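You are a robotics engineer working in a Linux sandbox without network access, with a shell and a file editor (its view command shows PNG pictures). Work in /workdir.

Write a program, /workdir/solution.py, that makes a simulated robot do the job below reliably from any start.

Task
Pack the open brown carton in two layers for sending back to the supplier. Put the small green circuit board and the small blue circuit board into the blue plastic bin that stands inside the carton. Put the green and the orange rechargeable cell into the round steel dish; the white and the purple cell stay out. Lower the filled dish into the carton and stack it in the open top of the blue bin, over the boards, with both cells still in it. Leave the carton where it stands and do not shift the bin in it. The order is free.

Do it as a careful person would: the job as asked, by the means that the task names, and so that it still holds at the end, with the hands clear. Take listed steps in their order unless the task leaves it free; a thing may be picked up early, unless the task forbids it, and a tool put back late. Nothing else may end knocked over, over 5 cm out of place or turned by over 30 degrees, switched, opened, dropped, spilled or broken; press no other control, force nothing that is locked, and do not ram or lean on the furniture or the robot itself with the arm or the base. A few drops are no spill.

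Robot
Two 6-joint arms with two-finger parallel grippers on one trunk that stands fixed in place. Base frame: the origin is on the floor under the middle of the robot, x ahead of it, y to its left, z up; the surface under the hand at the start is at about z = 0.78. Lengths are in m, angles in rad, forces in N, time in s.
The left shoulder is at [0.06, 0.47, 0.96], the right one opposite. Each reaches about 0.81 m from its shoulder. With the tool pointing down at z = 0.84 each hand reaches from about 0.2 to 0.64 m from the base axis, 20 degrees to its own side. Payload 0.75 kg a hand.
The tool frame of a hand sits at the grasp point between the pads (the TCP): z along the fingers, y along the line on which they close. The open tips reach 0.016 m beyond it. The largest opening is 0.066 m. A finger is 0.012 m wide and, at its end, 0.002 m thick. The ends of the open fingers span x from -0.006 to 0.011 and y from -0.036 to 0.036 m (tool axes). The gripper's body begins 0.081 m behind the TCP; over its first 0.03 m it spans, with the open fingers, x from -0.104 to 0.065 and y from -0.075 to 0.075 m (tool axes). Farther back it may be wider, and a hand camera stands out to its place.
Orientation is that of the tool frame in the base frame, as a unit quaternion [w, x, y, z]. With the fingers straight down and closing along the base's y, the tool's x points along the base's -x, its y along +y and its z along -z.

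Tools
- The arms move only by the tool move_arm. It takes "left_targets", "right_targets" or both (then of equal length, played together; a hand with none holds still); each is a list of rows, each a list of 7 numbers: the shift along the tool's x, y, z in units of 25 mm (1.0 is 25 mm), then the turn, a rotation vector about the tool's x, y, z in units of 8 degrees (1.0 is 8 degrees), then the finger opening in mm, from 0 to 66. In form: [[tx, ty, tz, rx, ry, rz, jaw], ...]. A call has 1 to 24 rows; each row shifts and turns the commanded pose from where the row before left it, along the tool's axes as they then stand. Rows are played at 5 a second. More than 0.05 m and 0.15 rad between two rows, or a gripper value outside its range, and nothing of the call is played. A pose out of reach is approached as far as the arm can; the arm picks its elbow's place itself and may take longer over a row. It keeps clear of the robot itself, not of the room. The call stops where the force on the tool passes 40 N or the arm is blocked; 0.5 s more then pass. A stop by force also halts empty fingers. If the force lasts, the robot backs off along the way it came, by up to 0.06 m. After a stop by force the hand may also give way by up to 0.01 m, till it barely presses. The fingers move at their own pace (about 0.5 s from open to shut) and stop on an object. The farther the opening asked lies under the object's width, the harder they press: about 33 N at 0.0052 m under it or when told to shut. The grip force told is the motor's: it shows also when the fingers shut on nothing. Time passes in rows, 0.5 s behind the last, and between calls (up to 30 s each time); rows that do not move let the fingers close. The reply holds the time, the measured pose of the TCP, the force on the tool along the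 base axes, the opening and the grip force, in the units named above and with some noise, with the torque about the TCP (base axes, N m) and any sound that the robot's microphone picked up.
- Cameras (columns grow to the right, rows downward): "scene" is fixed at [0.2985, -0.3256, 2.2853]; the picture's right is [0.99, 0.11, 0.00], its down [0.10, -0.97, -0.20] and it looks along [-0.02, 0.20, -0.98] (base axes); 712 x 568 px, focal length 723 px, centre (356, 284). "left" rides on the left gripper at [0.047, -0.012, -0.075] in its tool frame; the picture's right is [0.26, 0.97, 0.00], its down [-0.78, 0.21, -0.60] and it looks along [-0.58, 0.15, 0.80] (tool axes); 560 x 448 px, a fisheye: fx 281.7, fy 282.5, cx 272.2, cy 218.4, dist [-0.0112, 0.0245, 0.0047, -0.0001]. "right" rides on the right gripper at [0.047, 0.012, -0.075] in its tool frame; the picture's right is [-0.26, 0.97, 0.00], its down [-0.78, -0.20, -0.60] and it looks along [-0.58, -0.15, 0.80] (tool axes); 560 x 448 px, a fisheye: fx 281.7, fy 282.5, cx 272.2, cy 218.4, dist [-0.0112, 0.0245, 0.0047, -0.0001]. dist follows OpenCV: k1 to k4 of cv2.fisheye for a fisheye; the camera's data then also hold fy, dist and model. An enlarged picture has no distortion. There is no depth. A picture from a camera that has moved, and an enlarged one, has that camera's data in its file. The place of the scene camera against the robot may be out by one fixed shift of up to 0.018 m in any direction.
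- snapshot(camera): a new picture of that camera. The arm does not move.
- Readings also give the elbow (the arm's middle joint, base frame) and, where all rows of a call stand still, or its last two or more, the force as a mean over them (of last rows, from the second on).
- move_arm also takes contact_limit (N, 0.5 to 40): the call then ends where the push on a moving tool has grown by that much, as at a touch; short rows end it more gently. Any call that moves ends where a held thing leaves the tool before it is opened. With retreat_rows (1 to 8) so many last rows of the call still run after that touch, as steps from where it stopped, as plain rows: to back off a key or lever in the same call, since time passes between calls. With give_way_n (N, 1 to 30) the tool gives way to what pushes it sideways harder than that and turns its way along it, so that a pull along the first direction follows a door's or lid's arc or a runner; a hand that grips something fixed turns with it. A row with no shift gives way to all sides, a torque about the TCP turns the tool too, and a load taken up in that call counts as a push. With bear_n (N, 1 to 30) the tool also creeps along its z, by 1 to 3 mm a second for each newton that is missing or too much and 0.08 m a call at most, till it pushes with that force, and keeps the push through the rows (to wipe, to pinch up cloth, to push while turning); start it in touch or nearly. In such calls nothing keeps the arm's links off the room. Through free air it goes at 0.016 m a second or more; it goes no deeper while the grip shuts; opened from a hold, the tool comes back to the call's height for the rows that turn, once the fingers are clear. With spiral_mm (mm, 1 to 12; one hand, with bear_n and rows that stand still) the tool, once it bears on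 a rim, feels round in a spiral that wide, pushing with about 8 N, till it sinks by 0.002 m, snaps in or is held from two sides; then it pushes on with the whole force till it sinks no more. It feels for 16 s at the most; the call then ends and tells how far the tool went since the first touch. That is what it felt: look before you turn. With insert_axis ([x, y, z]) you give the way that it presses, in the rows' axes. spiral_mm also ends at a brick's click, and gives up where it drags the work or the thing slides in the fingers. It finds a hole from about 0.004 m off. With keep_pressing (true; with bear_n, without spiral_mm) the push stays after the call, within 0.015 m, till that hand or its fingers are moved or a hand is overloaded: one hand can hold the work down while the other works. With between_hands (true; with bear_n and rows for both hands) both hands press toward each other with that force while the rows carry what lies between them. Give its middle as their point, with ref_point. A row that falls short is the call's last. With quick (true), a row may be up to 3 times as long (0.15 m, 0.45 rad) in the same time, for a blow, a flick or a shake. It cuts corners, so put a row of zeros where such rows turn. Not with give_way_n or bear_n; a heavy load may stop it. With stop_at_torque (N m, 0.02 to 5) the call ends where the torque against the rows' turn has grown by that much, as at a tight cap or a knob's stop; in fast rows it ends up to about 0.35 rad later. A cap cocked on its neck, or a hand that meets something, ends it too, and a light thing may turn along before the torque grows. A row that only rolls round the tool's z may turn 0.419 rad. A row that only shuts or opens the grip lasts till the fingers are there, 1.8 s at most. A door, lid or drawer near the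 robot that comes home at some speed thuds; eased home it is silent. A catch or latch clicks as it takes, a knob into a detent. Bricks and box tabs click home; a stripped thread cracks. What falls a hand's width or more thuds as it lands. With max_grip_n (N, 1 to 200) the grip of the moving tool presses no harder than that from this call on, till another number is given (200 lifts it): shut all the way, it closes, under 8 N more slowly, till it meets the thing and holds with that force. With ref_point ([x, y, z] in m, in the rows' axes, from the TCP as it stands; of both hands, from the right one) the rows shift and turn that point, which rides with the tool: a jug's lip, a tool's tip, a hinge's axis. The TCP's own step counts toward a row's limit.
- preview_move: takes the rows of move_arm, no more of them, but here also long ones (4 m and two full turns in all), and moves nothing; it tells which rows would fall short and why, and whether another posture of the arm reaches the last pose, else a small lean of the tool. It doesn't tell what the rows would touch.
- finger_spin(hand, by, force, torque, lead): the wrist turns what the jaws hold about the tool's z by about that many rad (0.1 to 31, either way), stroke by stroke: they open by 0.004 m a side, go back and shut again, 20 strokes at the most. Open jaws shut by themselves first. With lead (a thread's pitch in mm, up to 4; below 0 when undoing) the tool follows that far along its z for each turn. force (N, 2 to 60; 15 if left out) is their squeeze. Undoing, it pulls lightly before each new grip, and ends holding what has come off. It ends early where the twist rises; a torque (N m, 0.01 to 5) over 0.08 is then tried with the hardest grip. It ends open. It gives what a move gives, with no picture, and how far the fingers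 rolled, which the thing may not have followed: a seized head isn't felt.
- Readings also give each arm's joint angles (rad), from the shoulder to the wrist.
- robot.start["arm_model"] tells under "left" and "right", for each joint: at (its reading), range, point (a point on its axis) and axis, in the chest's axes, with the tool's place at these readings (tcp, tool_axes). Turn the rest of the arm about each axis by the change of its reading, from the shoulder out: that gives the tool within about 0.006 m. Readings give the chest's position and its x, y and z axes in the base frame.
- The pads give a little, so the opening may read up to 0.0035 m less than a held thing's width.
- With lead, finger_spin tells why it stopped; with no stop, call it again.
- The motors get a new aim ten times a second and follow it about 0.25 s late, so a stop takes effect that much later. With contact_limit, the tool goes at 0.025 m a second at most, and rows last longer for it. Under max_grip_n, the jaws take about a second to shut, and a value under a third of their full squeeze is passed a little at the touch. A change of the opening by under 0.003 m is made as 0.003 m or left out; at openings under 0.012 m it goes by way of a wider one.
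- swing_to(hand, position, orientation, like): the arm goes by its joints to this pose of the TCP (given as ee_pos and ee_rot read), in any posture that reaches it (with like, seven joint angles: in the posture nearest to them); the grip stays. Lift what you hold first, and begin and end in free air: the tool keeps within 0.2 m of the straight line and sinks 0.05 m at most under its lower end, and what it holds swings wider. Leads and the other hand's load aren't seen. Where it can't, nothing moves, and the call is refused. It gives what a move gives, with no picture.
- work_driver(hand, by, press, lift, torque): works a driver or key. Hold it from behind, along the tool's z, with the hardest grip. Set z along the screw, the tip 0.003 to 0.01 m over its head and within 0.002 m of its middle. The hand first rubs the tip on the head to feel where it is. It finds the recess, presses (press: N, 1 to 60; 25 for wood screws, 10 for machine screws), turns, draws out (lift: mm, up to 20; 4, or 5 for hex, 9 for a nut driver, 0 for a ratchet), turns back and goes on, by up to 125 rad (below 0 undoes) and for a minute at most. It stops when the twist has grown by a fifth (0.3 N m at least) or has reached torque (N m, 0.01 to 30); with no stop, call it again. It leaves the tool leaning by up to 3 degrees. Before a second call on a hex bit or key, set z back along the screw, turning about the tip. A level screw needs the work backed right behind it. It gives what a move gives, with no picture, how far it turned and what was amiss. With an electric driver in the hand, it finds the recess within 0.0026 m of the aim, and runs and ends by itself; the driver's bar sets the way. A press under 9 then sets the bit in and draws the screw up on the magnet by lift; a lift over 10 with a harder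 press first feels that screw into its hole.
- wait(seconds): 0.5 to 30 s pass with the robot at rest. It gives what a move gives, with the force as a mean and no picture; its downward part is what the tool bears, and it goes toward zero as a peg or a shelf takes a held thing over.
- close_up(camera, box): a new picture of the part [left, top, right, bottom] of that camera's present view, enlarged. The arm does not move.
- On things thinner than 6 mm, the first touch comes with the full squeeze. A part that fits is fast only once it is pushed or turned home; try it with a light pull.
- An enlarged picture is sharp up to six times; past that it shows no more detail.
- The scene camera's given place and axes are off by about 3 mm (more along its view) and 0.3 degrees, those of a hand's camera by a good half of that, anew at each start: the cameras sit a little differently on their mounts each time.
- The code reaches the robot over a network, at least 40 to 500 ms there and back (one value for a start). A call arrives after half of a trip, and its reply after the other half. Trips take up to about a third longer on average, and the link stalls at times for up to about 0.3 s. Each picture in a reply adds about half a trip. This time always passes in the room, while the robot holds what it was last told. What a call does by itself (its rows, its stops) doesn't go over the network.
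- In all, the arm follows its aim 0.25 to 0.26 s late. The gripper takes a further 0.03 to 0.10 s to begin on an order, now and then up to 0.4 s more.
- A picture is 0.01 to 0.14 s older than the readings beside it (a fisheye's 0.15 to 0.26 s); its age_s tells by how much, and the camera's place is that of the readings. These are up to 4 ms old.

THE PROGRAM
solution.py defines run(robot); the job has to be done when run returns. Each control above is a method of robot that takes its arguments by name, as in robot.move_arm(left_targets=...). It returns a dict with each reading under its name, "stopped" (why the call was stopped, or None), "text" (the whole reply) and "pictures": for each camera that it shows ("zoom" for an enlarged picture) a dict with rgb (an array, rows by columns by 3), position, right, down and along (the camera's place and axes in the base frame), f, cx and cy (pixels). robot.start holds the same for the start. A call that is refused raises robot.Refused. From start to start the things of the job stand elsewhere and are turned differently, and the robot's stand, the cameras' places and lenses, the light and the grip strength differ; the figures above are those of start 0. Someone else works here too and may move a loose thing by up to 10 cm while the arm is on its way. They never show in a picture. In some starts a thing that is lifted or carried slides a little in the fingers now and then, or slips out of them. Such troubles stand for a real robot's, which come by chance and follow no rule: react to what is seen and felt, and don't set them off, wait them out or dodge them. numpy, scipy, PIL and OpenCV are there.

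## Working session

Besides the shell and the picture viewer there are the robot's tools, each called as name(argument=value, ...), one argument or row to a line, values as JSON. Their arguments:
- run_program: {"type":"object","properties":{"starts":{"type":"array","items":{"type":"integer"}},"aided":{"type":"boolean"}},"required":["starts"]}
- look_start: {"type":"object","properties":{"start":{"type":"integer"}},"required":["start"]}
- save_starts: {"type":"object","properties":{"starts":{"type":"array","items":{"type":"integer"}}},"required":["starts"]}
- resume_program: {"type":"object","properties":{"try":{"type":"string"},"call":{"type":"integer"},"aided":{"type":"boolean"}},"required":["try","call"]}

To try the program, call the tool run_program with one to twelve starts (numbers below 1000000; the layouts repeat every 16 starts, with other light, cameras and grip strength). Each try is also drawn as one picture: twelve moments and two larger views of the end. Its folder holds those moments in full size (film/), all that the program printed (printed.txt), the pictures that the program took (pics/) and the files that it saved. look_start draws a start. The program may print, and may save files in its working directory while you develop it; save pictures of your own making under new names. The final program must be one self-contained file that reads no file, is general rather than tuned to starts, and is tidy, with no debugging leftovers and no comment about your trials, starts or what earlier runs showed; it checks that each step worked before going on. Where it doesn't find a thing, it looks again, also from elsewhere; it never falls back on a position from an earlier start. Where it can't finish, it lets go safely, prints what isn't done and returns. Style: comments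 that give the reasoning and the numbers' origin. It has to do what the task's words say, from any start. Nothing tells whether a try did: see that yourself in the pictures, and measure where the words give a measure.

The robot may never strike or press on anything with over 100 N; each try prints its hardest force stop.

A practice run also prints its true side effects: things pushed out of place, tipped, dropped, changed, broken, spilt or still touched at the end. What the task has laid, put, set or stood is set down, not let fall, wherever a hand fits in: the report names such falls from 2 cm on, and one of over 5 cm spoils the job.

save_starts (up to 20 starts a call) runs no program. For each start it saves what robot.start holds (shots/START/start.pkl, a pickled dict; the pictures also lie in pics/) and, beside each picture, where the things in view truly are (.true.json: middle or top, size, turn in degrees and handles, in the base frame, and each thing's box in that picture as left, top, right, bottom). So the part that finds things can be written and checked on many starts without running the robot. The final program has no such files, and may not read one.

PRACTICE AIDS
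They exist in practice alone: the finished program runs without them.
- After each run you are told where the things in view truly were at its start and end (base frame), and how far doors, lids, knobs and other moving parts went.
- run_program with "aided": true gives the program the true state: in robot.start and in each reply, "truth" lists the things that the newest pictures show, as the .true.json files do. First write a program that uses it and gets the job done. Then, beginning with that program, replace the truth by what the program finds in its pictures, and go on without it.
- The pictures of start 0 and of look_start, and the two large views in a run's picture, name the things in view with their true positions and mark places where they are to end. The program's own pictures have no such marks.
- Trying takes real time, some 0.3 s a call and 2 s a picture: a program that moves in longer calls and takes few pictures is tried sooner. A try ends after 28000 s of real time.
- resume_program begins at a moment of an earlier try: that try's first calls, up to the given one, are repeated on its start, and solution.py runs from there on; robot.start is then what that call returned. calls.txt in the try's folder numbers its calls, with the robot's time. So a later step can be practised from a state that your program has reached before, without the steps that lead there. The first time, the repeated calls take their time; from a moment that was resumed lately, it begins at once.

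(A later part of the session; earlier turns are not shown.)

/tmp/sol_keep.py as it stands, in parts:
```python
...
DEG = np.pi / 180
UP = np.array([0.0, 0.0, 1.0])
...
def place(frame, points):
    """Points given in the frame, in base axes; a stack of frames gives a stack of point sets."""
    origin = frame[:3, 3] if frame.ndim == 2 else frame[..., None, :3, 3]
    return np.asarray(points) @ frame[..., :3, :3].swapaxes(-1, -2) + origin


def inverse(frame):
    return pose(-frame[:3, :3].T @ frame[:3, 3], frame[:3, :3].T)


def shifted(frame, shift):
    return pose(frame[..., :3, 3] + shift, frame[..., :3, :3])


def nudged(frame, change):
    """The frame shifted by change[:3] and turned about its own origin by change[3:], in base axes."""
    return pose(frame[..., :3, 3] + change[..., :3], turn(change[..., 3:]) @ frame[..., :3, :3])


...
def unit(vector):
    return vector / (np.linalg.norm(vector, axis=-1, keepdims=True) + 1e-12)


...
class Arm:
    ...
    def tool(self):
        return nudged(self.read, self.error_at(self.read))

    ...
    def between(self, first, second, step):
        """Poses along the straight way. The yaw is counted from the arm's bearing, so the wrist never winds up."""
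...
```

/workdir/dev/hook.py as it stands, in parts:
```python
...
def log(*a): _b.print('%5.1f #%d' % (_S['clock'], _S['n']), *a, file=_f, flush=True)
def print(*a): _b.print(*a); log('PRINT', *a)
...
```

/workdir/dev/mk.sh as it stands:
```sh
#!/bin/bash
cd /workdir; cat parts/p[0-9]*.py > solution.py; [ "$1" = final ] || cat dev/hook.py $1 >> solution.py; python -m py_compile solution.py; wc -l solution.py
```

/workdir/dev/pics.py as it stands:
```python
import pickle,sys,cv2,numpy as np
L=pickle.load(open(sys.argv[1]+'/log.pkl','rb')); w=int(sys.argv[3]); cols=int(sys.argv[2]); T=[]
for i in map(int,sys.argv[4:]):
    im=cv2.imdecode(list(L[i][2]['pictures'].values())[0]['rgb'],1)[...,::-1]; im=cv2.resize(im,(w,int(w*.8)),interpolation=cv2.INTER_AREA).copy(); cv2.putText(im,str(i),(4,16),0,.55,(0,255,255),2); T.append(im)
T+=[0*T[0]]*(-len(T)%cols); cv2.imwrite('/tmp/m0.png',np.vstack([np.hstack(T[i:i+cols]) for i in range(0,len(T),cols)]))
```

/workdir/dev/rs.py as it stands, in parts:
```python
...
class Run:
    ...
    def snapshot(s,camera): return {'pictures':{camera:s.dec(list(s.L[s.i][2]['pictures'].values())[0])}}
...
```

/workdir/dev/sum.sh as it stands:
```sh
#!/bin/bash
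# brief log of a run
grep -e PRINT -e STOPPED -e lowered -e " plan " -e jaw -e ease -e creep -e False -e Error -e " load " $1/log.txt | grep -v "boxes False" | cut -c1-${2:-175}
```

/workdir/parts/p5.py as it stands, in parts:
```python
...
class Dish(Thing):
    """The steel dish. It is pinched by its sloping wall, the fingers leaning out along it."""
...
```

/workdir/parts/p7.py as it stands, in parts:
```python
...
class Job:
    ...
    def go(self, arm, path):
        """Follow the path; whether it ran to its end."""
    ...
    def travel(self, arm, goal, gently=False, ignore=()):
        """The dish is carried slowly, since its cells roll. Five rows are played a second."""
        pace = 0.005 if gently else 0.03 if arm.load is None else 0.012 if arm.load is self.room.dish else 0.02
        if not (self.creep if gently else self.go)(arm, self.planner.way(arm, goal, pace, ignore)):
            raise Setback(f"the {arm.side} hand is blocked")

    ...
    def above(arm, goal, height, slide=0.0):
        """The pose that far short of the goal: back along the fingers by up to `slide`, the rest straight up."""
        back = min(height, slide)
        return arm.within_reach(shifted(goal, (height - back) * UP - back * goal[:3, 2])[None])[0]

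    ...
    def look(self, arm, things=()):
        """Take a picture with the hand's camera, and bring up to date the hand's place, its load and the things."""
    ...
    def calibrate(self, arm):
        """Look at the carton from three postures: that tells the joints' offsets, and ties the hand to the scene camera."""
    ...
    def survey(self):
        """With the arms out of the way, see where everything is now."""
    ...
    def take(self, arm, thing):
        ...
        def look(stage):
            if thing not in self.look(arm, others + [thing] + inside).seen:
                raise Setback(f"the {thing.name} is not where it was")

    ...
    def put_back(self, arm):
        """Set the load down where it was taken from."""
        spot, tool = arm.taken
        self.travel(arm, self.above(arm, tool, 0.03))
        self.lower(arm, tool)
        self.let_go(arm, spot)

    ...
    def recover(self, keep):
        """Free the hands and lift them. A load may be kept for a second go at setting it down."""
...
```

```bash
cd /workdir; dev/sum.sh runs/018_start14 | head -120; cat runs/018_start14/printed.txt | head -30
```

```text
 17.3 #11 look left [ 235.3  185.2 1032.4] yaw 121 tilt 1.7 open 66.0 off [0. 0. 0. 0. 0. 0.] False
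 27.5 #22 plan take the green board [370.8 347.5 808.9] yaw 165 tilt 0.2 open 43 clear [92.8 87.4] strain -0.38
 42.2 #28 creep [1.7 1.3 1.4 0.6]
 42.2 #29 plan take the green board [449.6 317.5 808.6] yaw -49 tilt 5.1 open 43 clear [61.4 66.9] strain -0.16
 52.9 #34 creep [1.4 0.8 1.2]
 55.9 #37 creep [0.6 1.1]
 57.1 #38 creep [0.9]
 57.1 #38 lowered [0.1 0.4 0.8] [3.3, -1.6, 5.8]
 58.8 #39 jaw 0 0.0251
 61.0 #41   load True ['62:0.90'] held [14.1 22.  30.1] [446.8 292.9 810.8] yaw 41 tilt 0.9 true [444. 293. 822.] yaw 41.0 tilt 0 z [0.811, 0.832]
 61.0 #41 plan set the green board down [317.9 -29.7 833.9] yaw -176 tilt 11.1 open 36 clear [ 7.4 46.9] strain -0.43
 70.5 #44   load True ['70:1.00'] held [13.  20.9 30.5] [302.7 -18.3 987.3] yaw -86 tilt 16.1 true [297. -17. 995.] yaw -86.0 tilt 16 z [0.97, 1.021]
 79.0 #49 creep [1.9 1.6 3.6 0.5 2.5]
 79.0 #50   load True ['70:1.00'] held [12.9 21.3 30.8] [302.6 -14.5 888.2] yaw -86 tilt 11.8 true [297. -13. 898.] yaw -86.0 tilt 12 z [0.876, 0.919]
 85.2 #54 creep [0.9 1.4 0.4 1.5]
 85.2 #55   load True ['72:1.00'] held [12.9 21.1 32.4] [302.7 -15.  822.9] yaw -86 tilt 12.1 true [297. -13. 833.] yaw -86.0 tilt 12 z [0.811, 0.855]
 86.9 #56 creep [0.8]
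 88.3 #57 creep [1.2]
 88.3 #57 lowered [-0.3 -0.4  1.1] [2.6, -4.4, 5.1]
 89.9 #58 jaw 0.0361 0.036
 99.4 #68 plan take the blue board [401.1 203.2 808.7] yaw -67 tilt 3.9 open 43 clear [32.1 52. ] strain -0.15
112.9 #73 creep [0.4 0.9 0.8]
116.0 #76 creep [0.8 1.4]
117.2 #77 creep [1.2]
117.2 #77 lowered [ 0.5  1.  -0.3] [2.9, -1.9, 6.5]
118.8 #78 jaw 0 0.0251
121.1 #80   load True ['103:0.91'] held [15.3 22.1 28.9] [390.4 179.  811.5] yaw 23 tilt 2.2 true [385. 178. 823.] yaw 23.0 tilt 0 z [0.812, 0.834]
121.1 #80 plan set the blue board down [376.8  29.3 831.8] yaw -4 tilt 14.3 open 36 clear [ 5.1 41. ] strain -0.14
124.3 #81 STOPPED stopped in row 6 (left hand): the held thing left the tool; the commanded pose is now the measured one
124.3 #81 PRINT Setback: the blue board slipped out of the fingers
125.9 #82 jaw 0.011 0.0109
129.8 #89 plan take the blue board [356.3 268.8 808.9] yaw 157 tilt 0.1 open 43 clear [88.1 84. ] strain -0.41
142.8 #94 creep [1.3 0.4 1. ]
145.1 #96 creep [0.6]
146.5 #97 creep [0.6]
146.5 #97 lowered [0.1 0.1 0.5] [3.6, 0.3, 5.9]
148.1 #98 jaw 0 0.0251
150.4 #99 STOPPED stopped in row 7 (left hand): the held thing left the tool; the commanded pose is now the measured one
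150.4 #99 PRINT Setback: the blue board slipped out of the fingers
152.4 #100 jaw 0.011 0.0109
156.2 #107 plan take the blue board [352.7 269.2 808.9] yaw 158 tilt 0.1 open 43 clear [88.3 78. ] strain -0.41
169.1 #112 creep [1.5 0.9 1.2]
171.1 #114 creep [1.5]
172.5 #115 creep [0.6]
172.5 #115 lowered [-0.1 -0.5 -0. ] [2.4, -0.6, 6.2]
174.2 #116 jaw 0 0.0251
176.5 #118   load True ['65:0.97'] held [ -8.  -22.5  28.7] [350.8 244.2 809.7] yaw 67 tilt 0.6 true [346. 244. 821.] yaw 68.0 tilt 0 z [0.81, 0.832]
176.5 #118 plan set the blue board down [389.3 -25.  837.3] yaw 6 tilt 13.5 open 36 clear [ 6.7 35.9] strain -0.30
179.6 #119 STOPPED stopped in row 6 (left hand): the held thing left the tool; the commanded pose is now the measured one
179.6 #119 PRINT Setback: the blue board slipped out of the fingers
181.2 #120 jaw 0.011 0.0109
184.5 #127 plan take the blue board [333.1 297.3 808.9] yaw 150 tilt 0.1 open 43 clear [98.8 60.5] strain -0.36
197.3 #132 creep [1.7 0.9 0.4]
199.3 #134 creep [1.4]
200.7 #135 creep [0.7]
200.7 #135 lowered [-0.7  0.  -0.2] [2.9, -1.8, 6.4]
202.3 #136 jaw 0 0.0251
204.6 #138   load True ['66:0.97'] held [ -8.6 -22.3  28.7] [327.1 273.5 810.3] yaw 60 tilt 0.6 true [323. 273. 822.] yaw 60.0 tilt 0 z [0.81, 0.833]
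204.6 #138 plan set the blue board down [390.1 -24.1 839.2] yaw 5 tilt 13.9 open 36 clear [ 5.6 36.4] strain -0.31
214.5 #141   load True ['66:0.92'] held [ -7.7 -22.1  28. ] [388.8 -12.5 992.2] yaw -87 tilt 20.0 true [ 380.  -10. 1001.] yaw -87.0 tilt 19 z [0.973, 1.03]
214.5 #141   locate green board bin False ['0:0.00']  true [298. -12. 799.] yaw -86.0 tilt 0 z [0.788, 0.81]
223.0 #146 creep [1.8 0.4 0.4 0.7 0.7]
223.0 #147   load True ['66:0.83'] held [ -7.8 -21.9  29.1] [384.1  -9.2 894.6] yaw -86 tilt 15.0 true [378.  -7. 905.] yaw -86.0 tilt 13 z [0.882, 0.928]
223.0 #147   locate green board bin False ['28:0.00', '7:0.00', '0:0.00']  true [298. -12. 799.] yaw -86.0 tilt 0 z [0.788, 0.81]
229.6 #151 creep [0.5 0.9 1.1 1.4]
229.6 #152   load True ['65:0.86'] held [ -7.8 -22.   29.4] [382.8  -8.1 830.1] yaw -87 tilt 14.0 true [377.  -5. 841.] yaw -87.0 tilt 13 z [0.819, 0.864]
231.4 #153 creep [2.9]
232.6 #154 creep [3.5]
233.7 #155 lowered [ 1.7 -1.4  0.2] [2.2, -5.0, 5.2]
235.7 #156 jaw 0.0361 0.036
253.5 #169 look right [ 231.4 -189.8 1034. ] yaw -121 tilt 1.7 open 66.0 off [0. 0. 0. 0. 0. 0.] False
255.8 #171 look right [ 155.2  -63.3 1038.7] yaw -161 tilt 14.0 open 66.0 off [-0.9  0.3 -0.2  1.4 -0.3 -0.1] False
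259.2 #173 look right [ 369.3 -179.8 1037.4] yaw -82 tilt 9.1 open 66.0 off [-1.1  0.3 -0.2  1.5 -0.1 -0.5] False
263.1 #180 plan take the green cell [ 423.2 -170.   796.9] yaw 76 tilt 14.1 open 34 clear [14.6 34.4] strain -0.34
276.0 #185 creep [1.2 0.4 0.6]
278.9 #188 creep [0.7 0.7]
280.4 #189 creep [0.4]
280.4 #189 lowered [0.1 0.3 0.3] [1.8, -0.9, 10.0]
282.0 #190 jaw 0 0.0129
284.2 #192   load True ['32:0.97'] held [ 3.9 -0.3 10.8] [ 423.2 -164.3  815.5] yaw 77 tilt 0.3 true [ 421. -163.  816.] yaw 166.0 tilt 2 z [0.808, 0.823]
284.2 #192 plan set the green cell down [ 291.9 -203.6  811.5] yaw -170 tilt 14.5 open 24 clear [15.9 61.4] strain -0.68
291.9 #195   load True ['32:0.97'] held [ 5.1 -0.1 10.9] [ 284.6 -205.2  883.9] yaw -170 tilt 0.4 true [ 284. -204.  884.] yaw -80.0 tilt 2 z [0.877, 0.892]
297.2 #198 creep [0.5 0.7 1.1]
297.2 #199   load True ['32:0.97'] held [ 4.8 -0.3 10.7] [ 283.  -206.9  826.9] yaw -169 tilt 0.2 true [ 281. -205.  826.] yaw -80.0 tilt 2 z [0.819, 0.834]
298.9 #200 creep [0.6]
300.3 #201 creep [0.5]
300.3 #201 lowered [ 0.2  0.2 -0.3] [0.9, 1.4, 6.0]
302.6 #202 jaw 0.023899999999999998 0.0241
310.4 #212 plan take the orange cell [ 388. -353.  797.] yaw -177 tilt 0.0 open 34 clear [56.8 78. ] strain -0.35
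322.1 #217 creep [2.3 1.  1.1]
325.1 #220 creep [0.4 0.5]
326.3 #221 creep [1.7]
326.3 #221 lowered [-1.  -1.1 -0.6] [0.7, -2.0, 6.7]
328.0 #222 jaw 0 0.0129
330.2 #224   load True ['31:0.97'] held [ 3.1 -0.1  9. ] [ 381.8 -354.   816.1] yaw 3 tilt 0.7 true [ 383. -352.  816.] yaw -87.0 tilt 2 z [0.809, 0.824]
330.2 #224 plan set the orange cell down [ 274.2 -177.9  810.9] yaw 133 tilt 0.8 open 24 clear [ 6.6 39.4] strain -0.41
334.2 #226   load True ['31:0.94'] held [ 2.9 -0.6  8.8] [ 273.6 -178.1  881.2] yaw -47 tilt 0.6 true [ 273. -178.  881.] yaw -137.0 tilt 2 z [0.873, 0.888]
334.2 #226   locate green cell dish False ['4:0.25', '4:0.25', '3:0.33', '3:0.33', '3:0.33', '1:1.00']  true [ 284. -209.  801.] yaw -80.0 tilt 45 z [0.791, 0.811]
339.6 #229 creep [1.1 1.7 0.9]
339.6 #230   load True ['30:0.90'] held [ 2.6 -0.8  8.8] [ 269.6 -177.8  826.8] yaw -47 tilt 0.2 true [ 269. -177.  825.] yaw -137.0 tilt 2 z [0.818, 0.833]
339.6 #230   locate green cell dish False ['17:0.00', '10:0.00', '5:0.00', '17:0.00', '10:0.00', '5:0.00', '0:0.00']  true [ 284. -209.  801.] yaw -80.0 tilt 45 z [0.791, 0.81
341.4 #231 creep [1.]
342.7 #232 creep [1.2]
342.7 #232 lowered [0.7 0.5 0.7] [0.5, 2.8, 6.7]
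344.5 #233 jaw 0.023899999999999998 0.0241
352.5 #243 plan take the dish [ 290.4 -279.4  823.4] yaw -179 tilt 21.0 open 26 clear [41.5 25.9] strain -0.20
365.0 #249 creep [0.7 1.1 0.3 1.2]
367.0 #251 creep [0.7]
368.3 #252 creep [0.5]
368.3 #252 lowered [-0.2 -0.2  0. ] [0.9, -2.3, 7.0]
369.9 #253 jaw 0 0.004
372.2 #255   load True ['86:0.74', '86:0.74', '86:0.73', '94:0.64', '79:0.75', '82:0.27', '123:0.24'] held [ 3.1 52.8 65.4] [ 280.  -208.3  806. ] yaw -0 tilt 1.4 true [ 279. 
372.2 #255 plan set the dish down [290.3 -47.3 924.8] yaw 126 tilt 18.0 open 15 clear [ 9.6 53. ] strain -0.59
378.1 #256 STOPPED stopped in row 20 (right hand): the held thing left the tool; the commanded pose is now the measured one
378.1 #256 PRINT Setback: the dish slipped out of the fingers
380.1 #257 jaw 0.011 0.0109
383.2 #261   locate green cell dish False []  true [-439. -766.    7.] yaw -60.0 tilt 132 z [-0.003, 0.017]
383.2 #262   locate green cell bench False ['25:0.00', '19:0.00', '16:0.00']  true [-439. -766.    7.] yaw -60.0 tilt 132 z [-0.003, 0.017]
383.2 #263   locate green cell bench False ['18:0.00', '29:0.00', '19:0.00']  true [-439. -766.    7.] yaw -60.0 tilt 132 z [-0.003, 0.017]
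383.2 #264   locate green cell bench False ['25:0.00', '18:0.00', '19:0.00']  true [-439. -766.    7.] yaw -60.0 tilt 132 z [-0.003, 0.017]
Setback: the blue board slipped out of the fingers
Setback: the blue board slipped out of the fingers
Setback: the blue board slipped out of the fingers
Setback: the dish slipped out of the fingers
Setback: the green cell is not to be seen
Setback: the green cell is not to be seen
Setback: the green cell is not to be seen
Setback: the orange cell is not to be seen
Setback: the orange cell is not to be seen
Setback: the orange cell is not to be seen
Not done: the green cell is not in its place in the dish.
Not done: the orange cell is not in its place in the dish.
Not done: the dish is not in its place in the bin.
```

View /workdir/runs/018_start14/film.png

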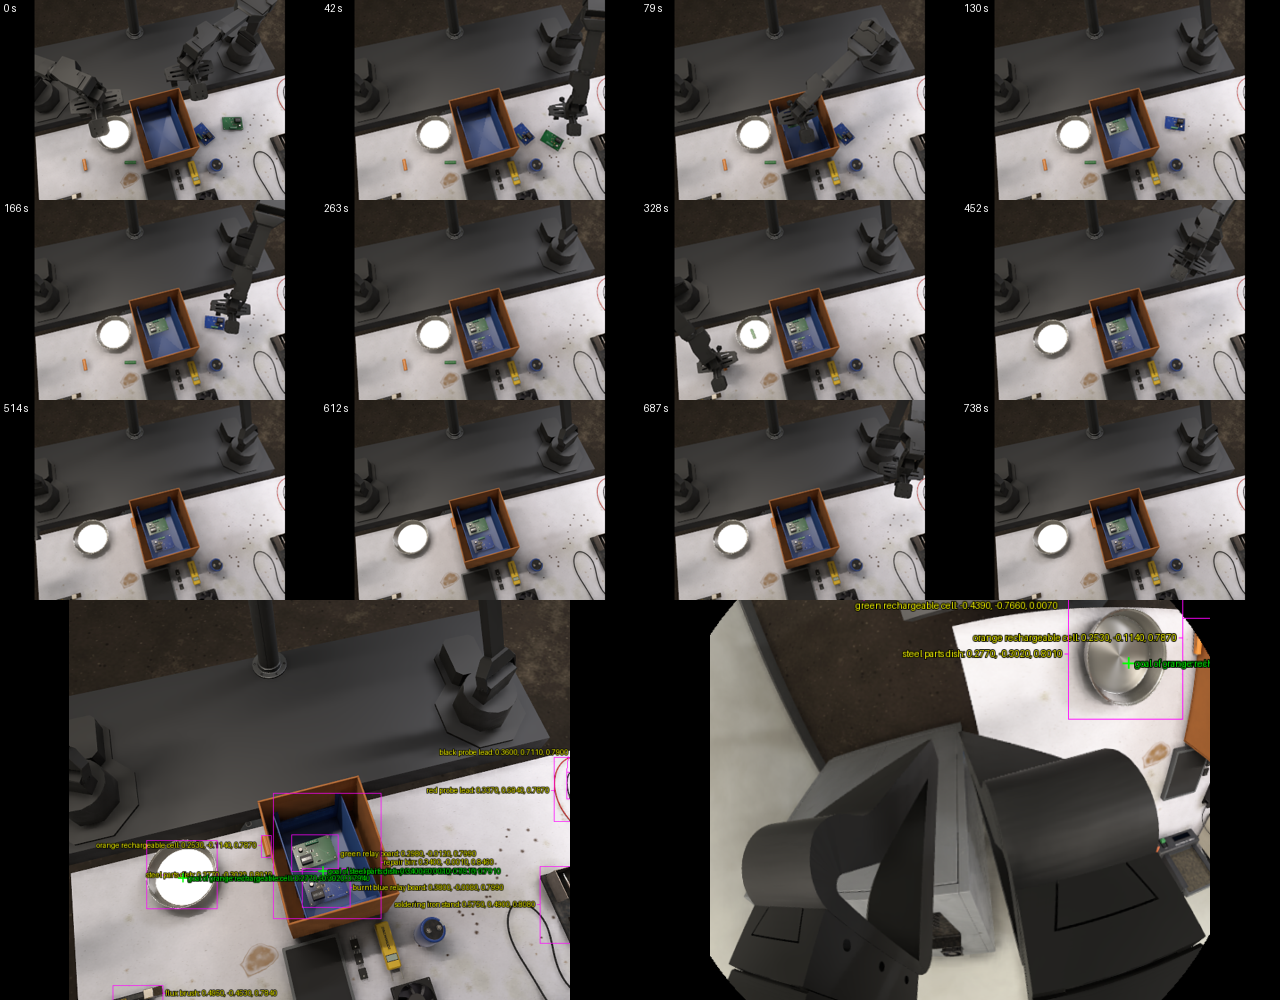

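```bash
cd /workdir; cat dev/rs.py; cat > /tmp/a.py <<'E'
import pickle,numpy as np
L=pickle.load(open('runs/018_start14/log.pkl','rb'))
for rng,side in (((39,44),'left'),((78,82),'left'),((98,100),'left'),((116,120),'left'),((136,141),'left'),((253,257),'right')):
  for i in range(rng[0],rng[1]+1):
    n,k,r=L[i]
    rows=k.get(side+'_targets')
    print(i,n,len(rows) if rows else '',r.get('clock'),r.get(side+'_ee_pos'),r.get(side+'_opening'),r.get(side+'_grasp_force'),r.get(side+'_wrist_force'),r.get('stopped'))
  print()
print(L[81][2]['text']); print(L[256][2]['text'])
print(np.round(L[256][1]['right_targets'],2))
E
python /tmp/a.py
```

```text
exec(open('/workdir/dev/lib.py').read())
import copy
class Run:
    """restore the room as it was before picture i of a run"""
    def __init__(s,run):
        run=glob.glob('/workdir/runs/'+run+'*')[0]; s.L=pickle.load(open(run+'/log.pkl','rb')); s.S=pickle.load(open(run+'/states.pkl','rb'))
        s.start=dict(s.L[0][2]); s.start['pictures']={c:s.dec(p) for c,p in s.start['pictures'].items()}; s.room=Room(s)
    def dec(s,p): return dict(p,rgb=cv2.imdecode(p['rgb'],1))
    def snapshot(s,camera): return {'pictures':{camera:s.dec(list(s.L[s.i][2]['pictures'].values())[0])}}
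    def truth(s,name):
        for l in s.L[s.i::-1]:
            for t in l[2].get('truth') or []:
                if NAMES.get(t['name'])==name: return t
    def at(s,i):
        s.i=i; room=s.room; st,cov,th,arms=copy.deepcopy(s.S[i]); room.state[:]=st; room.cov=cov
        for t,(sp,f) in zip(room.things,th): t.spot,t.frame=sp,f
        for m,(r,o,mo,lo,h,ll,*g) in zip(room.arms,arms): m.read,m.opening,m.mount,m.held,m.last_look=r,o,mo,h,ll; m.grip=g[0] if g else None; m.load=None if lo is None else room.things[lo]
        cam=s.L[i][1]['camera']; s.arm=room.arms[cam=='right']
        return room.scene_view() if cam=='scene' else room.hand_view(s.arm)
_fi=Fit.__init__; fits=[]
def _fi2(s,v,p,*a,**k): _fi(s,v,p,*a,**k); fits.append((s,p,v.blind.copy()))
Fit.__init__=_fi2
def show(v,k=-1,z=2):
    x,p,b=fits[k]; v.blind=b; return draw(v,x.camera,p,x.frames,k=z)
def brief(): return [(x.shown,np.round(x.found,2).tolist()) for x,_,_ in fits]
def tilt(f): return np.arccos(min(1,abs(f[2,2])))/DEG
39 move_arm 4 58.8 [0.4477, 0.3193, 0.8078] 0.0251 22.1 [-4.9, 1.4, 5.7] None
40 move_arm 8 61.0 [0.4496, 0.3198, 0.8382] 0.0251 22.8 [-1.9, 1.5, -10.4] None
41 snapshot  None None None None None None
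42 move_arm 24 67.5 [0.3679, 0.11, 1.0169] 0.0251 22.0 [-10.5, 13.0, -6.7] None
43 move_arm 11 70.5 [0.3141, -0.0305, 1.0206] 0.0251 22.3 [-13.7, 25.5, -11.8] None
44 snapshot  None None None None None None

78 move_arm 4 118.8 [0.3968, 0.2047, 0.8075] 0.0251 22.2 [-4.5, 3.1, 4.8] None
79 move_arm 8 121.1 [0.3992, 0.2039, 0.8391] 0.0251 22.1 [1.3, 0.3, -8.9] None
80 snapshot  None None None None None None
81 move_arm 24 124.3 [0.3991, 0.2044, 0.9403] 0.0 17.6 [-1.5, 0.7, -0.4] stopped in row 6 (left hand): the held thing left the tool; the commanded pose is now the measured one
82 move_arm 4 125.9 [0.3991, 0.2043, 0.9403] 0.0109 0.0 [-2.6, 2.7, 0.0] None

98 move_arm 4 148.1 [0.3513, 0.2702, 0.8086] 0.0251 21.6 [-2.2, 0.8, 6.3] None
99 move_arm 8 150.4 [0.3516, 0.27, 0.8344] 0.0 12.4 [2.2, -2.3, -0.1] stopped in row 7 (left hand): the held thing left the tool; the commanded pose is now the measured one
100 move_arm 4 152.4 [0.3514, 0.2701, 0.8343] 0.0109 0.1 [3.2, -2.7, 0.6] None

116 move_arm 4 174.2 [0.3472, 0.2697, 0.808] 0.0251 22.5 [5.1, -1.4, 11.2] None
117 move_arm 8 176.5 [0.3478, 0.2694, 0.8378] 0.0251 21.7 [-1.5, 0.4, -11.7] None
118 snapshot  None None None None None None
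119 move_arm 24 179.6 [0.3485, 0.2692, 0.9403] 0.0 15.8 [1.0, -0.9, 0.6] stopped in row 6 (left hand): the held thing left the tool; the commanded pose is now the measured one
120 move_arm 4 181.2 [0.3485, 0.2692, 0.9403] 0.0109 0.1 [0.8, -0.3, 0.6] None

136 move_arm 4 202.3 [0.327, 0.2988, 0.8082] 0.0251 22.0 [-0.3, 0.5, 8.0] None
137 move_arm 8 204.6 [0.3267, 0.2986, 0.8385] 0.0251 21.6 [-1.3, 0.6, -11.3] None
138 snapshot  None None None None None None
139 move_arm 24 210.8 [0.359, 0.1335, 1.0177] 0.0251 21.9 [-9.8, 12.7, -5.5] None
140 move_arm 15 214.5 [0.3892, -0.0239, 1.0257] 0.0251 22.1 [-11.4, 17.9, -6.6] None
141 snapshot  None None None None None None

253 move_arm 4 369.9 [0.2841, -0.2786, 0.8224] 0.004 21.4 [-1.2, -1.9, 5.5] None
254 move_arm 8 372.2 [0.2825, -0.2801, 0.8477] 0.004 21.9 [0.1, 0.9, -17.6] None
255 snapshot  None None None None None None
256 move_arm 24 378.1 [0.2852, -0.2408, 1.0319] 0.0 17.6 [3.3, 1.8, 2.2] stopped in row 20 (right hand): the held thing left the tool; the commanded pose is now the measured one
257 move_arm 4 380.1 [0.2851, -0.2409, 1.0318] 0.0109 0.0 [2.9, 2.0, 3.2] None

clock: 124.3
left_ee_pos: [0.3991, 0.2044, 0.9403]
left_ee_rot: [0.018, 0.848, -0.53, 0.026]
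left_wrist_force: [-1.5, 0.7, -0.4]
left_torque: [-0.01, -0.11, -0.04]
left_opening: 0.0
left_grasp_force: 17.6
left_joint angles: [0.651, 0.262, 0.0, 1.63, 0.031, 1.194, 2.663]
left_elbow: [0.1671, 0.388, 1.2341]
right_ee_pos: [0.2511, -0.5617, 1.0761]
right_ee_rot: [-0.001, 0.002, 1.0, 0.01]
right_wrist_force: [-0.1, -0.6, 0.8]
right_torque: [0.02, 0.03, 0.03]
right_opening: 0.066
right_grasp_force: 0.1
right_joint angles: [-0.464, -0.476, 0.0, 1.974, 0.017, 1.656, -0.459]
right_elbow: [-0.0162, -0.432, 1.2538]
left joints allow a turn about the tool's z of: [5.585, -0.349]
chest position: [0.0001, 0.0002, 0.96]
chest axes: [[1.0, 0.0, 0.0], [0.0, 1.0, 0.0], [0.0, 0.0, 1.0]]
stopped in row 6 (left hand): the held thing left the tool; the commanded pose is now the measured one
clock: 378.1
left_ee_pos: [0.248, 0.565, 1.0775]
left_ee_rot: [-0.002, -0.022, 1.0, -0.019]
left_wrist_force: [-0.8, -0.5, 0.8]
left_torque: [0.02, 0.01, 0.0]
left_opening: 0.036
left_grasp_force: 0.0
left_joint angles: [-0.499, -0.475, 0.0, 1.969, 0.033, 1.67, -0.452]
left_elbow: [-0.014, 0.43, 1.2539]
right_ee_pos: [0.2852, -0.2408, 1.0319]
right_ee_rot: [0.018, 0.061, 0.986, 0.155]
right_wrist_force: [3.3, 1.8, 2.2]
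right_torque: [-0.08, 0.26, 0.0]
right_opening: 0.0
right_grasp_force: 17.6
right_joint angles: [0.667, -0.274, 0.0, 1.988, 0.222, 1.201, 0.731]
right_elbow: [0.0411, -0.485, 1.2649]
right joints allow a turn about the tool's z of: [2.269, -3.665]
chest position: [0.0001, 0.0002, 0.96]
chest axes: [[1.0, 0.0, 0.0], [0.0, 1.0, 0.0], [0.0, 0.0, 1.0]]
heard: thud, thud
stopped in row 20 (right hand): the held thing left the tool; the commanded pose is now the measured one
[[-0.01  0.15 -0.43  0.01 -0.01  0.01  0.  ]
 [-0.01  0.15 -0.43  0.   -0.01  0.01  0.  ]
 [-0.01  0.15 -0.43  0.   -0.01  0.01  0.  ]
 [-0.01  0.15 -0.43  0.   -0.    0.01  0.  ]
 [-0.01  0.15 -0.43  0.   -0.    0.01  0.  ]
 [-0.01  0.15 -0.43  0.   -0.    0.01  0.  ]
 [-0.01  0.15 -0.43  0.   -0.    0.01  0.  ]
 [-0.01  0.15 -0.43  0.   -0.    0.01  0.  ]
 [-0.01  0.15 -0.43  0.   -0.    0.01  0.  ]
 [-0.01  0.15 -0.43  0.   -0.    0.01  0.  ]
 [-0.01  0.15 -0.43  0.   -0.    0.01  0.  ]
 [-0.01  0.15 -0.43  0.   -0.    0.01  0.  ]
 [-0.01  0.15 -0.43  0.   -0.    0.01  0.  ]
 [-0.01  0.15 -0.43  0.   -0.    0.01  0.  ]
 [-0.01  0.15 -0.43  0.   -0.    0.01  0.  ]
 [-0.01  0.15 -0.43  0.   -0.    0.01  0.  ]
 [-0.12  0.39  0.47  0.15  0.04  0.38  0.  ]
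 [-0.    0.46  0.14  0.06 -0.11  0.32  0.  ]
 [ 0.02  0.46  0.13  0.05 -0.11  0.32  0.  ]
 [ 0.04  0.46  0.13  0.05 -0.12  0.32  0.  ]
 [ 0.07  0.46  0.13  0.04 -0.12  0.32  0.  ]
 [ 0.09  0.45  0.12  0.04 -0.12  0.32  0.  ]
 [ 0.11  0.45  0.12  0.03 -0.12  0.33  0.  ]
 [ 0.14  0.44  0.12  0.03 -0.12  0.33  0.  ]]
```

```bash
cd /workdir; cat > /tmp/b.py <<'E'
import pickle,numpy as np,glob
for d in sorted(glob.glob('runs/01[4-8]*')):
    try: L=pickle.load(open(d+'/log.pkl','rb'))
    except Exception as e: continue
    out=[]
    for n,k,r in L:
        for s in ('left','right'):
            t=k.get(s+'_targets')
            if t and t[-1][6]==0 and len(t)==4 and not np.any(np.array(t)[:,:6]): out.append((s[0],round(r[s+'_opening']*1000,1),r[s+'_grasp_force']))
    print(d,out, sum('left the tool' in (r.get('stopped') or '') for n,k,r in L))
E
python /tmp/b.py
```

```text
runs/014_start0 [('l', 25.0, 32.9), ('l', 25.0, 33.1), ('r', 12.8, 33.0), ('r', 12.8, 32.9), ('r', 2.2, 33.0)] 0
runs/014_start13 [('l', 24.8, 33.1), ('l', 24.8, 33.3), ('r', 49.0, 33.5), ('r', 12.9, 32.7), ('r', 2.2, 32.7)] 0
runs/015_start1 [('l', 25.0, 26.8), ('l', 25.0, 27.1), ('r', 12.8, 26.7), ('r', 12.8, 26.7), ('r', 12.8, 27.0)] 0
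runs/015_start3 [('l', 24.9, 32.9), ('l', 24.9, 32.9), ('l', 24.9, 33.0), ('r', 12.5, 33.7), ('r', 12.8, 32.6), ('r', 2.3, 32.9)] 1
runs/015_start4 [('l', 24.9, 32.5), ('l', 24.9, 32.8), ('r', 12.8, 33.0), ('r', 12.8, 33.0), ('r', 2.3, 32.8)] 0
runs/015_start6 [('l', 24.8, 32.4), ('l', 24.8, 33.1), ('r', 12.8, 32.2), ('r', 48.9, 32.9), ('r', 2.3, 32.6)] 0
runs/017_start1 [('l', 25.0, 26.6), ('l', 25.0, 27.3), ('r', 12.8, 27.3), ('r', 12.8, 26.9), ('r', 3.8, 26.8)] 0
runs/017_start11 [('l', 24.7, 33.0), ('l', 24.7, 32.9), ('r', 12.9, 32.9), ('r', 12.9, 33.0), ('r', 2.3, 33.3)] 0
runs/017_start15 [('l', 24.9, 33.0), ('l', 24.9, 32.9), ('r', 12.9, 32.6), ('r', 12.9, 33.1), ('r', 2.4, 33.6)] 0
runs/017_start7 [('l', 24.9, 29.1), ('l', 24.9, 29.2), ('r', 12.9, 28.5), ('r', 12.9, 29.0), ('r', 2.2, 28.9)] 0
runs/017_start8 [('l', 24.8, 32.9), ('l', 24.8, 32.8), ('r', 12.5, 32.8), ('r', 48.8, 33.3), ('r', 3.3, 33.3)] 0
runs/017_start9 [('l', 25.2, 25.3), ('l', 25.2, 24.9), ('r', 12.9, 25.0), ('r', 12.9, 25.3), ('r', 2.2, 24.6)] 0
runs/018_start10 [('l', 24.9, 27.1), ('l', 24.9, 26.7), ('r', 12.9, 27.0), ('r', 12.9, 27.3), ('r', 2.4, 26.6)] 0
runs/018_start12 [('l', 25.2, 19.8), ('l', 25.0, 20.0), ('r', 13.0, 19.1), ('r', 13.0, 19.5), ('r', 3.6, 19.9)] 0
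runs/018_start14 [('l', 25.1, 22.1), ('l', 25.1, 22.2), ('l', 25.1, 21.6), ('l', 25.1, 22.5), ('l', 25.1, 22.0), ('r', 12.9, 22.1), ('r', 12.9, 22.2), ('r', 4.0, 21.4)] 4
runs/018_start18 [('l', 25.0, 33.4), ('l', 25.0, 33.1), ('r', 12.9, 33.1), ('r', 12.9, 33.0), ('r', 2.3, 32.8)] 0
runs/018_start21 [('l', 25.0, 23.3), ('l', 25.0, 22.7), ('r', 13.0, 22.6), ('r', 12.8, 23.2), ('r', 3.4, 23.1)] 0
runs/018_start29 [('l', 24.8, 26.9), ('l', 24.8, 27.0), ('r', 49.1, 26.9), ('r', 12.9, 27.0), ('r', 2.4, 26.9)] 0
```

```bash
cd /workdir; grep -E "#(24[3-9]|25[0-6]) " runs/018_start14/log.txt | cut -c1-260; for s in 12 21 10; do echo == $s; grep -A40 "plan take the dish" runs/018_start$s/log.txt | grep -E " load |jaw|plan" | sed -E "s/\[('[0-9:.]+',? ?)+\]//" | cut -c1-200; done; python dev/pics.py runs/018_start14 3 560 250 255 80 118 138 141
```

```text
352.5 #243   locate blue board bin True ['80:0.29', '79:0.29', '80:0.80'] [383.9 -10.  788. ] yaw -86 tilt 0.0 true [380.  -8. 799.] yaw -86.0 tilt 0 z [0.788, 0.81]
352.5 #243 plan take the dish [ 290.4 -279.4  823.4] yaw -179 tilt 21.0 open 26 clear [41.5 25.9] strain -0.20
358.6 #245 look right [ 291.5 -291.4  912. ] yaw -178 tilt 20.3 open 27.1 off [-1.   0.2 -0.3  1.5  0.4 -0.2] []
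358.6 #245   boxes False ['15:0.20'] [342.5  -1.6   0.8 342.4  -2.9   3.8]
358.6 #245   locate dish bench True ['103:0.87'] [ 282.6 -203.9  780. ] yaw -0 tilt 0.2 true [ 282. -204.  801.] yaw -89.0 tilt 0 z [0.78, 0.822]
358.6 #245   locate green cell dish True ['26:0.96'] [ 283.  -209.8  801. ] yaw -170 tilt 0.2 true [ 284. -209.  801.] yaw -80.0 tilt 45 z [0.791, 0.811]
358.6 #245   locate orange cell dish True ['24:0.96'] [ 274.6 -172.8  800.9] yaw -47 tilt 0.2 true [ 274. -172.  801.] yaw -137.0 tilt 45 z [0.791, 0.811]
365.0 #249 creep [0.7 1.1 0.3 1.2]
365.0 #250 look right [ 289.7 -286.4  852.4] yaw -179 tilt 20.7 open 27.1 off [-1.   0.2 -0.3  1.6  0.4 -0.3] []
365.0 #250   boxes False ['13:0.00'] [342.5  -1.5   0.8 342.4  -2.9   3.8]
365.0 #250   locate dish bench True ['106:0.83', '106:0.83'] [ 281.7 -205.5  780. ] yaw 0 tilt 0.0 true [ 282. -204.  801.] yaw -89.0 tilt 0 z [0.78, 0.822]
365.0 #250   locate green cell dish True ['29:0.97'] [ 282.7 -210.3  801. ] yaw -170 tilt 0.0 true [ 284. -209.  801.] yaw -80.0 tilt 45 z [0.791, 0.811]
365.0 #250   locate orange cell dish True ['31:0.97'] [ 274.  -173.3  801. ] yaw -47 tilt 0.0 true [ 274. -172.  801.] yaw -137.0 tilt 45 z [0.791, 0.811]
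367.0 #251 creep [0.7]
368.3 #252 creep [0.5]
368.3 #252 lowered [-0.2 -0.2  0. ] [0.9, -2.3, 7.0]
369.9 #253 jaw 0 0.004
372.2 #255 look right [ 285.2 -280.5  848.8] yaw -179 tilt 20.5 open 4.0 off [-1.   0.1 -0.2  1.6  0.4 -0.2] []
372.2 #255   load True ['86:0.74', '86:0.74', '86:0.73', '94:0.64', '79:0.75', '82:0.27', '123:0.24'] held [ 3.1 52.8 65.4] [ 280.  -208.3  806. ] yaw -0 tilt 1.4 true [ 279. -206.  826.] yaw -88.0 tilt 0 z [0.804, 0.847]
372.2 #255   boxes False ['5:0.00'] [342.4  -1.6   0.8 342.4  -2.9   3.8]
372.2 #255 plan set the dish down [290.3 -47.3 924.8] yaw 126 tilt 18.0 open 15 clear [ 9.6 53. ] strain -0.59
378.1 #256 STOPPED stopped in row 20 (right hand): the held thing left the tool; the commanded pose is now the measured one
378.1 #256 PRINT Setback: the dish slipped out of the fingers
== 12
264.1 #177 plan take the dish [ 294.  -359.9  823.5] yaw -174 tilt 20.9 open 26 clear [16.7 28. ] strain -0.20
282.9 #188 jaw 0 0.0036
285.2 #190   load True  held [ 4.3 52.8 66. ] [ 274.6 -292.3  807.3] yaw 1 tilt 0.9 true [ 275. -292.  827.] yaw 152.0 tilt 0 z [0.806, 0.849]
285.2 #190 plan set the dish down [288.9   7.3 924.3] yaw 125 tilt 18.0 open 15 clear [ 9.3 53. ] strain -0.58
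296.8 #193   load True  held [10.5 50.2 70. ] [344.2  54.1 969.9] yaw -59 tilt 7.6 true [348.  50. 988.] yaw 92.0 tilt 10 z [0.949, 1.026]
303.8 #198   load True  held [ 6.  47.9 70.5] [345.4  45.9 902.1] yaw -62 tilt 6.7 true [346.  46. 921.] yaw 90.0 tilt 7 z [0.89, 0.952]
308.8 #201 jaw 0.0157 0.0156
== 21
269.4 #179 plan take the dish [ 282.5 -349.   823.4] yaw -168 tilt 21.0 open 26 clear [21.8 33.9] strain -0.20
286.4 #188 jaw 0 0.0034
288.7 #190   load True  held [ 6.9 51.9 64.5] [ 261.4 -283.8  809.1] yaw 1 tilt 1.3 true [ 258. -282.  827.] yaw -174.0 tilt 1 z [0.805, 0.85]
288.7 #190 plan set the dish down [285.1   7.2 924.6] yaw 122 tilt 17.7 open 14 clear [10.4 48.5] strain -0.43
300.1 #193   load True  held [ 6.3 52.  66. ] [341.9  48.4 976.9] yaw -69 tilt 5.7 true [347.  49. 996.] yaw 115.0 tilt 5 z [0.966, 1.026]
307.1 #198   load True  held [ 6.4 52.  66.4] [341.4  48.4 904.9] yaw -69 tilt 4.0 true [346.  49. 924.] yaw 116.0 tilt 3 z [0.897, 0.951]
312.3 #201 jaw 0.0144 0.0146
== 10
326.3 #177 plan take the dish [ 326.4 -257.4  823.3] yaw 179 tilt 21.1 open 26 clear [17.3 10. ] strain -0.20
350.4 #187 jaw 0 0.0024
353.1 #189   load True  held [-0.3 52.8 64.1] [ 324.4 -188.5  806.7] yaw -2 tilt 0.8 true [ 325. -185.  826.] yaw 179.0 tilt 1 z [0.804, 0.849]
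353.1 #189 plan set the dish down [337.5   3.6 924. ] yaw 128 tilt 17.3 open 13 clear [10.3 75.5] strain -0.53
364.3 #192   load True  held [ 1.4 52.6 66. ] [391.3  46.5 983.8] yaw -52 tilt 4.8 true [ 392.   50. 1004.] yaw 128.0 tilt 4 z [0.977, 1.031]
374.4 #198   load True  held [ 1.6 52.8 65.3] [392.5  47.1 906.5] yaw -53 tilt 3.7 true [393.  50. 926.] yaw 127.0 tilt 3 z [0.901, 0.951]
381.2 #201 jaw 0.013399999999999999 0.0134
```

View /tmp/m0.png

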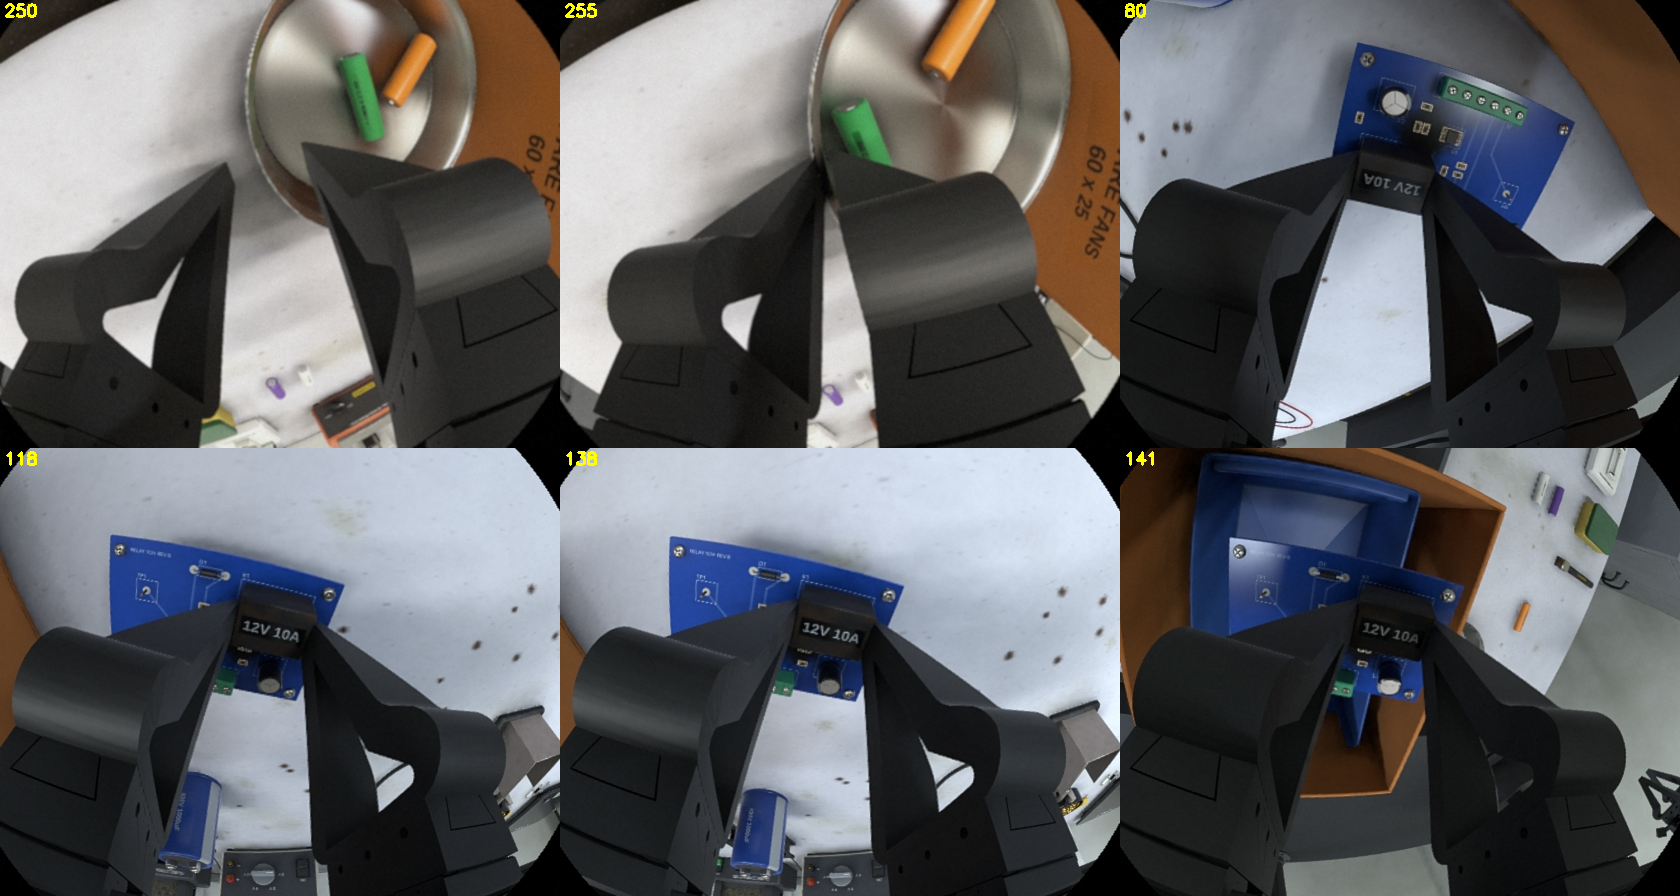

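```bash
cd /workdir; cp solution.py /tmp/solution_keep.py; python - <<'E'
import pickle,numpy as np
L=pickle.load(open('runs/018_start14/log.pkl','rb'))
rows=L[256][1]['right_targets']
open('solution.py','w').write('''
import numpy as np
from scipy.spatial.transform import Rotation as R
rows=%r
def run(robot):
    print(list(robot.start.keys()))
    for a,b in ((0,8),(8,16),(16,18),(18,21),(21,24)):
        r=robot.move_arm(right_targets=rows[a:b])
        s=robot.snapshot(camera='right')
        t=[t for t in s['truth'] if t['name']=='steel parts dish']
        w,x,y,z=r['right_ee_rot']; M=R.from_quat([x,y,z,w]).as_matrix()
        print(b,r['clock'],r['right_opening'],r['stopped'],[(np.round(M.T@(np.array(t['centre'])-r['right_ee_pos'])*1000,1),t['tilt'],t['yaw']) for t in t])
        if r['stopped']: break
'''%rows)
E
```

```text
(no output)
```

resume_program(
  try="018_start14",
  call=255,
  aided=true,
)

```text
start 14: the program ran to its end; ended at 379 s after 6 calls; force stops 0; side effects: orange cell on the floor; screw dish was dropped, not set down; steel parts dish was let fall 16 cm into its place; picture: runs/019_start14/film.png
truly, at the start (base frame, m): green relay board middle [0.369, 0.323, 0.791], turned 75.0 degrees; repair bin middle [0.34, -0.001, 0.846], turned -86.0 degrees; burnt blue relay board middle [0.382, 0.179, 0.791], turned 23.0 degrees; green rechargeable cell middle [0.421, -0.163, 0.787], turned 166.0 degrees; screw dish top [0.282, -0.204, 0.794], turned -89.0 degrees; orange rechargeable cell middle [0.382, -0.351, 0.787], turned -87.0 degrees; steel parts dish middle [0.282, -0.204, 0.801], turned -89.0 degrees; open carton middle [0.34, 0.0, 0.87], turned -3.0 degrees; large blue capacitor middle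 [0.53, 0.17, 0.822], turned -90.0 degrees; power transistor middle [0.507, 0.02, 0.782], turned -90.0 degrees; yellow capacitor discharger middle [0.541, 0.085, 0.788], turned -90.0 degrees; fresh carbon filter cassette middle [0.55, -0.07, 0.787], turned -90.0 degrees; power transistor middle [0.537, 0.02, 0.782], turned -90.0 degrees; white rechargeable cell middle [0.58, -0.29, 0.787], turned -90.0 degrees; power transistor middle [0.567, 0.02, 0.782], turned -90.0 degrees; purple rechargeable cell middle [0.58, -0.33, 0.787], turned -90.0 degrees
truly, at the end (base frame, m): green relay board middle [0.298, -0.012, 0.799], turned -86.0 degrees; repair bin middle [0.34, -0.001, 0.846], turned -86.0 degrees; burnt blue relay board middle [0.38, -0.008, 0.799], turned -86.0 degrees; green rechargeable cell middle [0.359, -0.149, 0.787], turned -54.0 degrees; screw dish top [0.284, -0.261, 0.794], turned -88.0 degrees; orange rechargeable cell middle [0.277, -0.635, 0.067], turned -149.0 degrees; steel parts dish middle [0.284, -0.261, 0.801], turned -88.0 degrees; red probe lead middle [0.337, 0.684, 0.787]; open carton middle [0.34, 0.0, 0.87], turned -3.0 degrees; black probe lead middle [0.36, 0.711, 0.79]; flux brush middle [0.495, -0.453, 0.784], turned -90.0 degrees; fresh carbon filter cassette middle [0.55, -0.07, 0.787], turned -90.0 degrees; sponge middle [0.59, -0.45, 0.796]; soldering iron stand middle [0.575, 0.49, 0.808], turned -90.0 degrees; multimeter dial middle [0.443, 0.86, 0.812], turned to 0.0 degrees (shut 0.0, open 120.0); long-nose pliers middle [0.324, 0.891, 0.786], turned -90.0 degrees
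truly, parts that move: multimeter dial turns from 0 (shut) to 120 (open) degrees: 0 at the start, 0 to 0 on the way, 0 at the end; test fan rotor turns from 0 (shut) to 360 (open) degrees: 0 at the start, 0 to 0 on the way, 0 at the end; power supply switch slides from 0 (shut) to 12 (open) mm: -0 at the start, -0 to -0 on the way, -0 at the end; soldering temperature dial turns from 0 (shut) to 180 (open) degrees: 0 at the start, 0 to 0 on the way, 0 at the end; preheater dial turns from 0 (shut) to 140 (open) degrees: 0 at the start, 0 to 0 on the way, 0 at the end
['stopped', 'text', 'clock', 'left_ee_pos', 'left_ee_rot', 'left_wrist_force', 'left_torque', 'left_opening', 'left_grasp_force', 'left_joint angles', 'left_elbow', 'right_ee_pos', 'right_ee_rot', 'right_wrist_force', 'right_torque', 'right_opening', 'right_grasp_force', 'right_joint angles', 'right_elbow', 'chest position', 'chest axes', 'taken', 'truth', 'pictures', 'arm_model']
8 374.6 0.004 None [(array([ 1.1, 64.2, 44.5]), 1, -88.0)]
16 377.1 0.0066 None [(array([ 4.1, 37.3, 76.1]), 30, -88.0)]
18 378.4 0.0 stopped in row 1 (right hand): the held thing left the tool; the commanded pose is now the measured one [(array([  1.6, -58. , 223.7]), 0, -88.0)]
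```

```bash
cd /workdir; cat > dev/x_dish.py <<'E'
def _run(robot):
    job = Job(robot); room = job.room; arm = room.arms[1]; dish = room.dish
    job.survey(); job.calibrate(arm); job.survey()
    def state(tag):
        job.look(arm); t = _S['truth']['dish']; f = inverse(arm.read)
        cells = [np.linalg.norm((np.array(_S['truth'][c]['centre']) - arm.tool[:3, 3])[:2]) for c in ('green cell', 'orange cell')]
        _b.print(tag, 'open %.1f' % (arm.opening * 1000), place(f, np.array(t['centre'])) * 1000, 'tilt', t['tilt'], 'cells', np.array(cells) * 1000, 'F', _LOG[-2][2].get('right_grasp_force'))
    for depth in (0.026, 0.021, 0.014):
        Dish.depth = depth
        try:
            job.take(arm, dish); state('depth %d lifted' % (depth * 1000))
            home = shifted(arm.tool, UP * 0.0)
            out = unit((arm.tool @ arm.held)[:3, 3] - arm.tool[:3, 3]) * [1, 1, 0]
            down = nudged(shifted(home, UP * 0.012), np.r_[0, 0, 0, unit(np.cross(UP, out)) * 6 * DEG])
            job.go(arm, arm.between(arm.tool, down, 0.005)); state('  far side down')
            for i in range(2):
                up = shifted(down, UP * 0.05)
                job.go(arm, np.concatenate([arm.between(down, up, 0.025), arm.between(up, down, 0.025)] * 3)); state('  shaken')
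            job.put_back(arm); job.travel(arm, job.above(arm, arm.tool, 0.06)); job.look(arm, [dish] + room.cells)
        except Setback as s:
            print(depth, s); job.recover(False); job.survey()
E
dev/mk.sh dev/x_dish.py; grep -E "^ *1(6[0-9]|7[0-7]) " runs/018_start12/calls.txt | cut -c1-120
```

```text
1607 solution.py
160 246.2 s snapshot
161 248.2 s move_arm
162 249.9 s move_arm
163 251.6 s move_arm
164 251.7 s snapshot
165 253.7 s move_arm
166 255.0 s move_arm
167 256.7 s move_arm
168 259.0 s move_arm
169 260.5 s move_arm
170 260.7 s snapshot
171 264.1 s move_arm
172 264.2 s snapshot
173 264.6 s close_up
174 265.0 s close_up
175 265.4 s close_up
176 265.8 s close_up
177 266.4 s close_up
```

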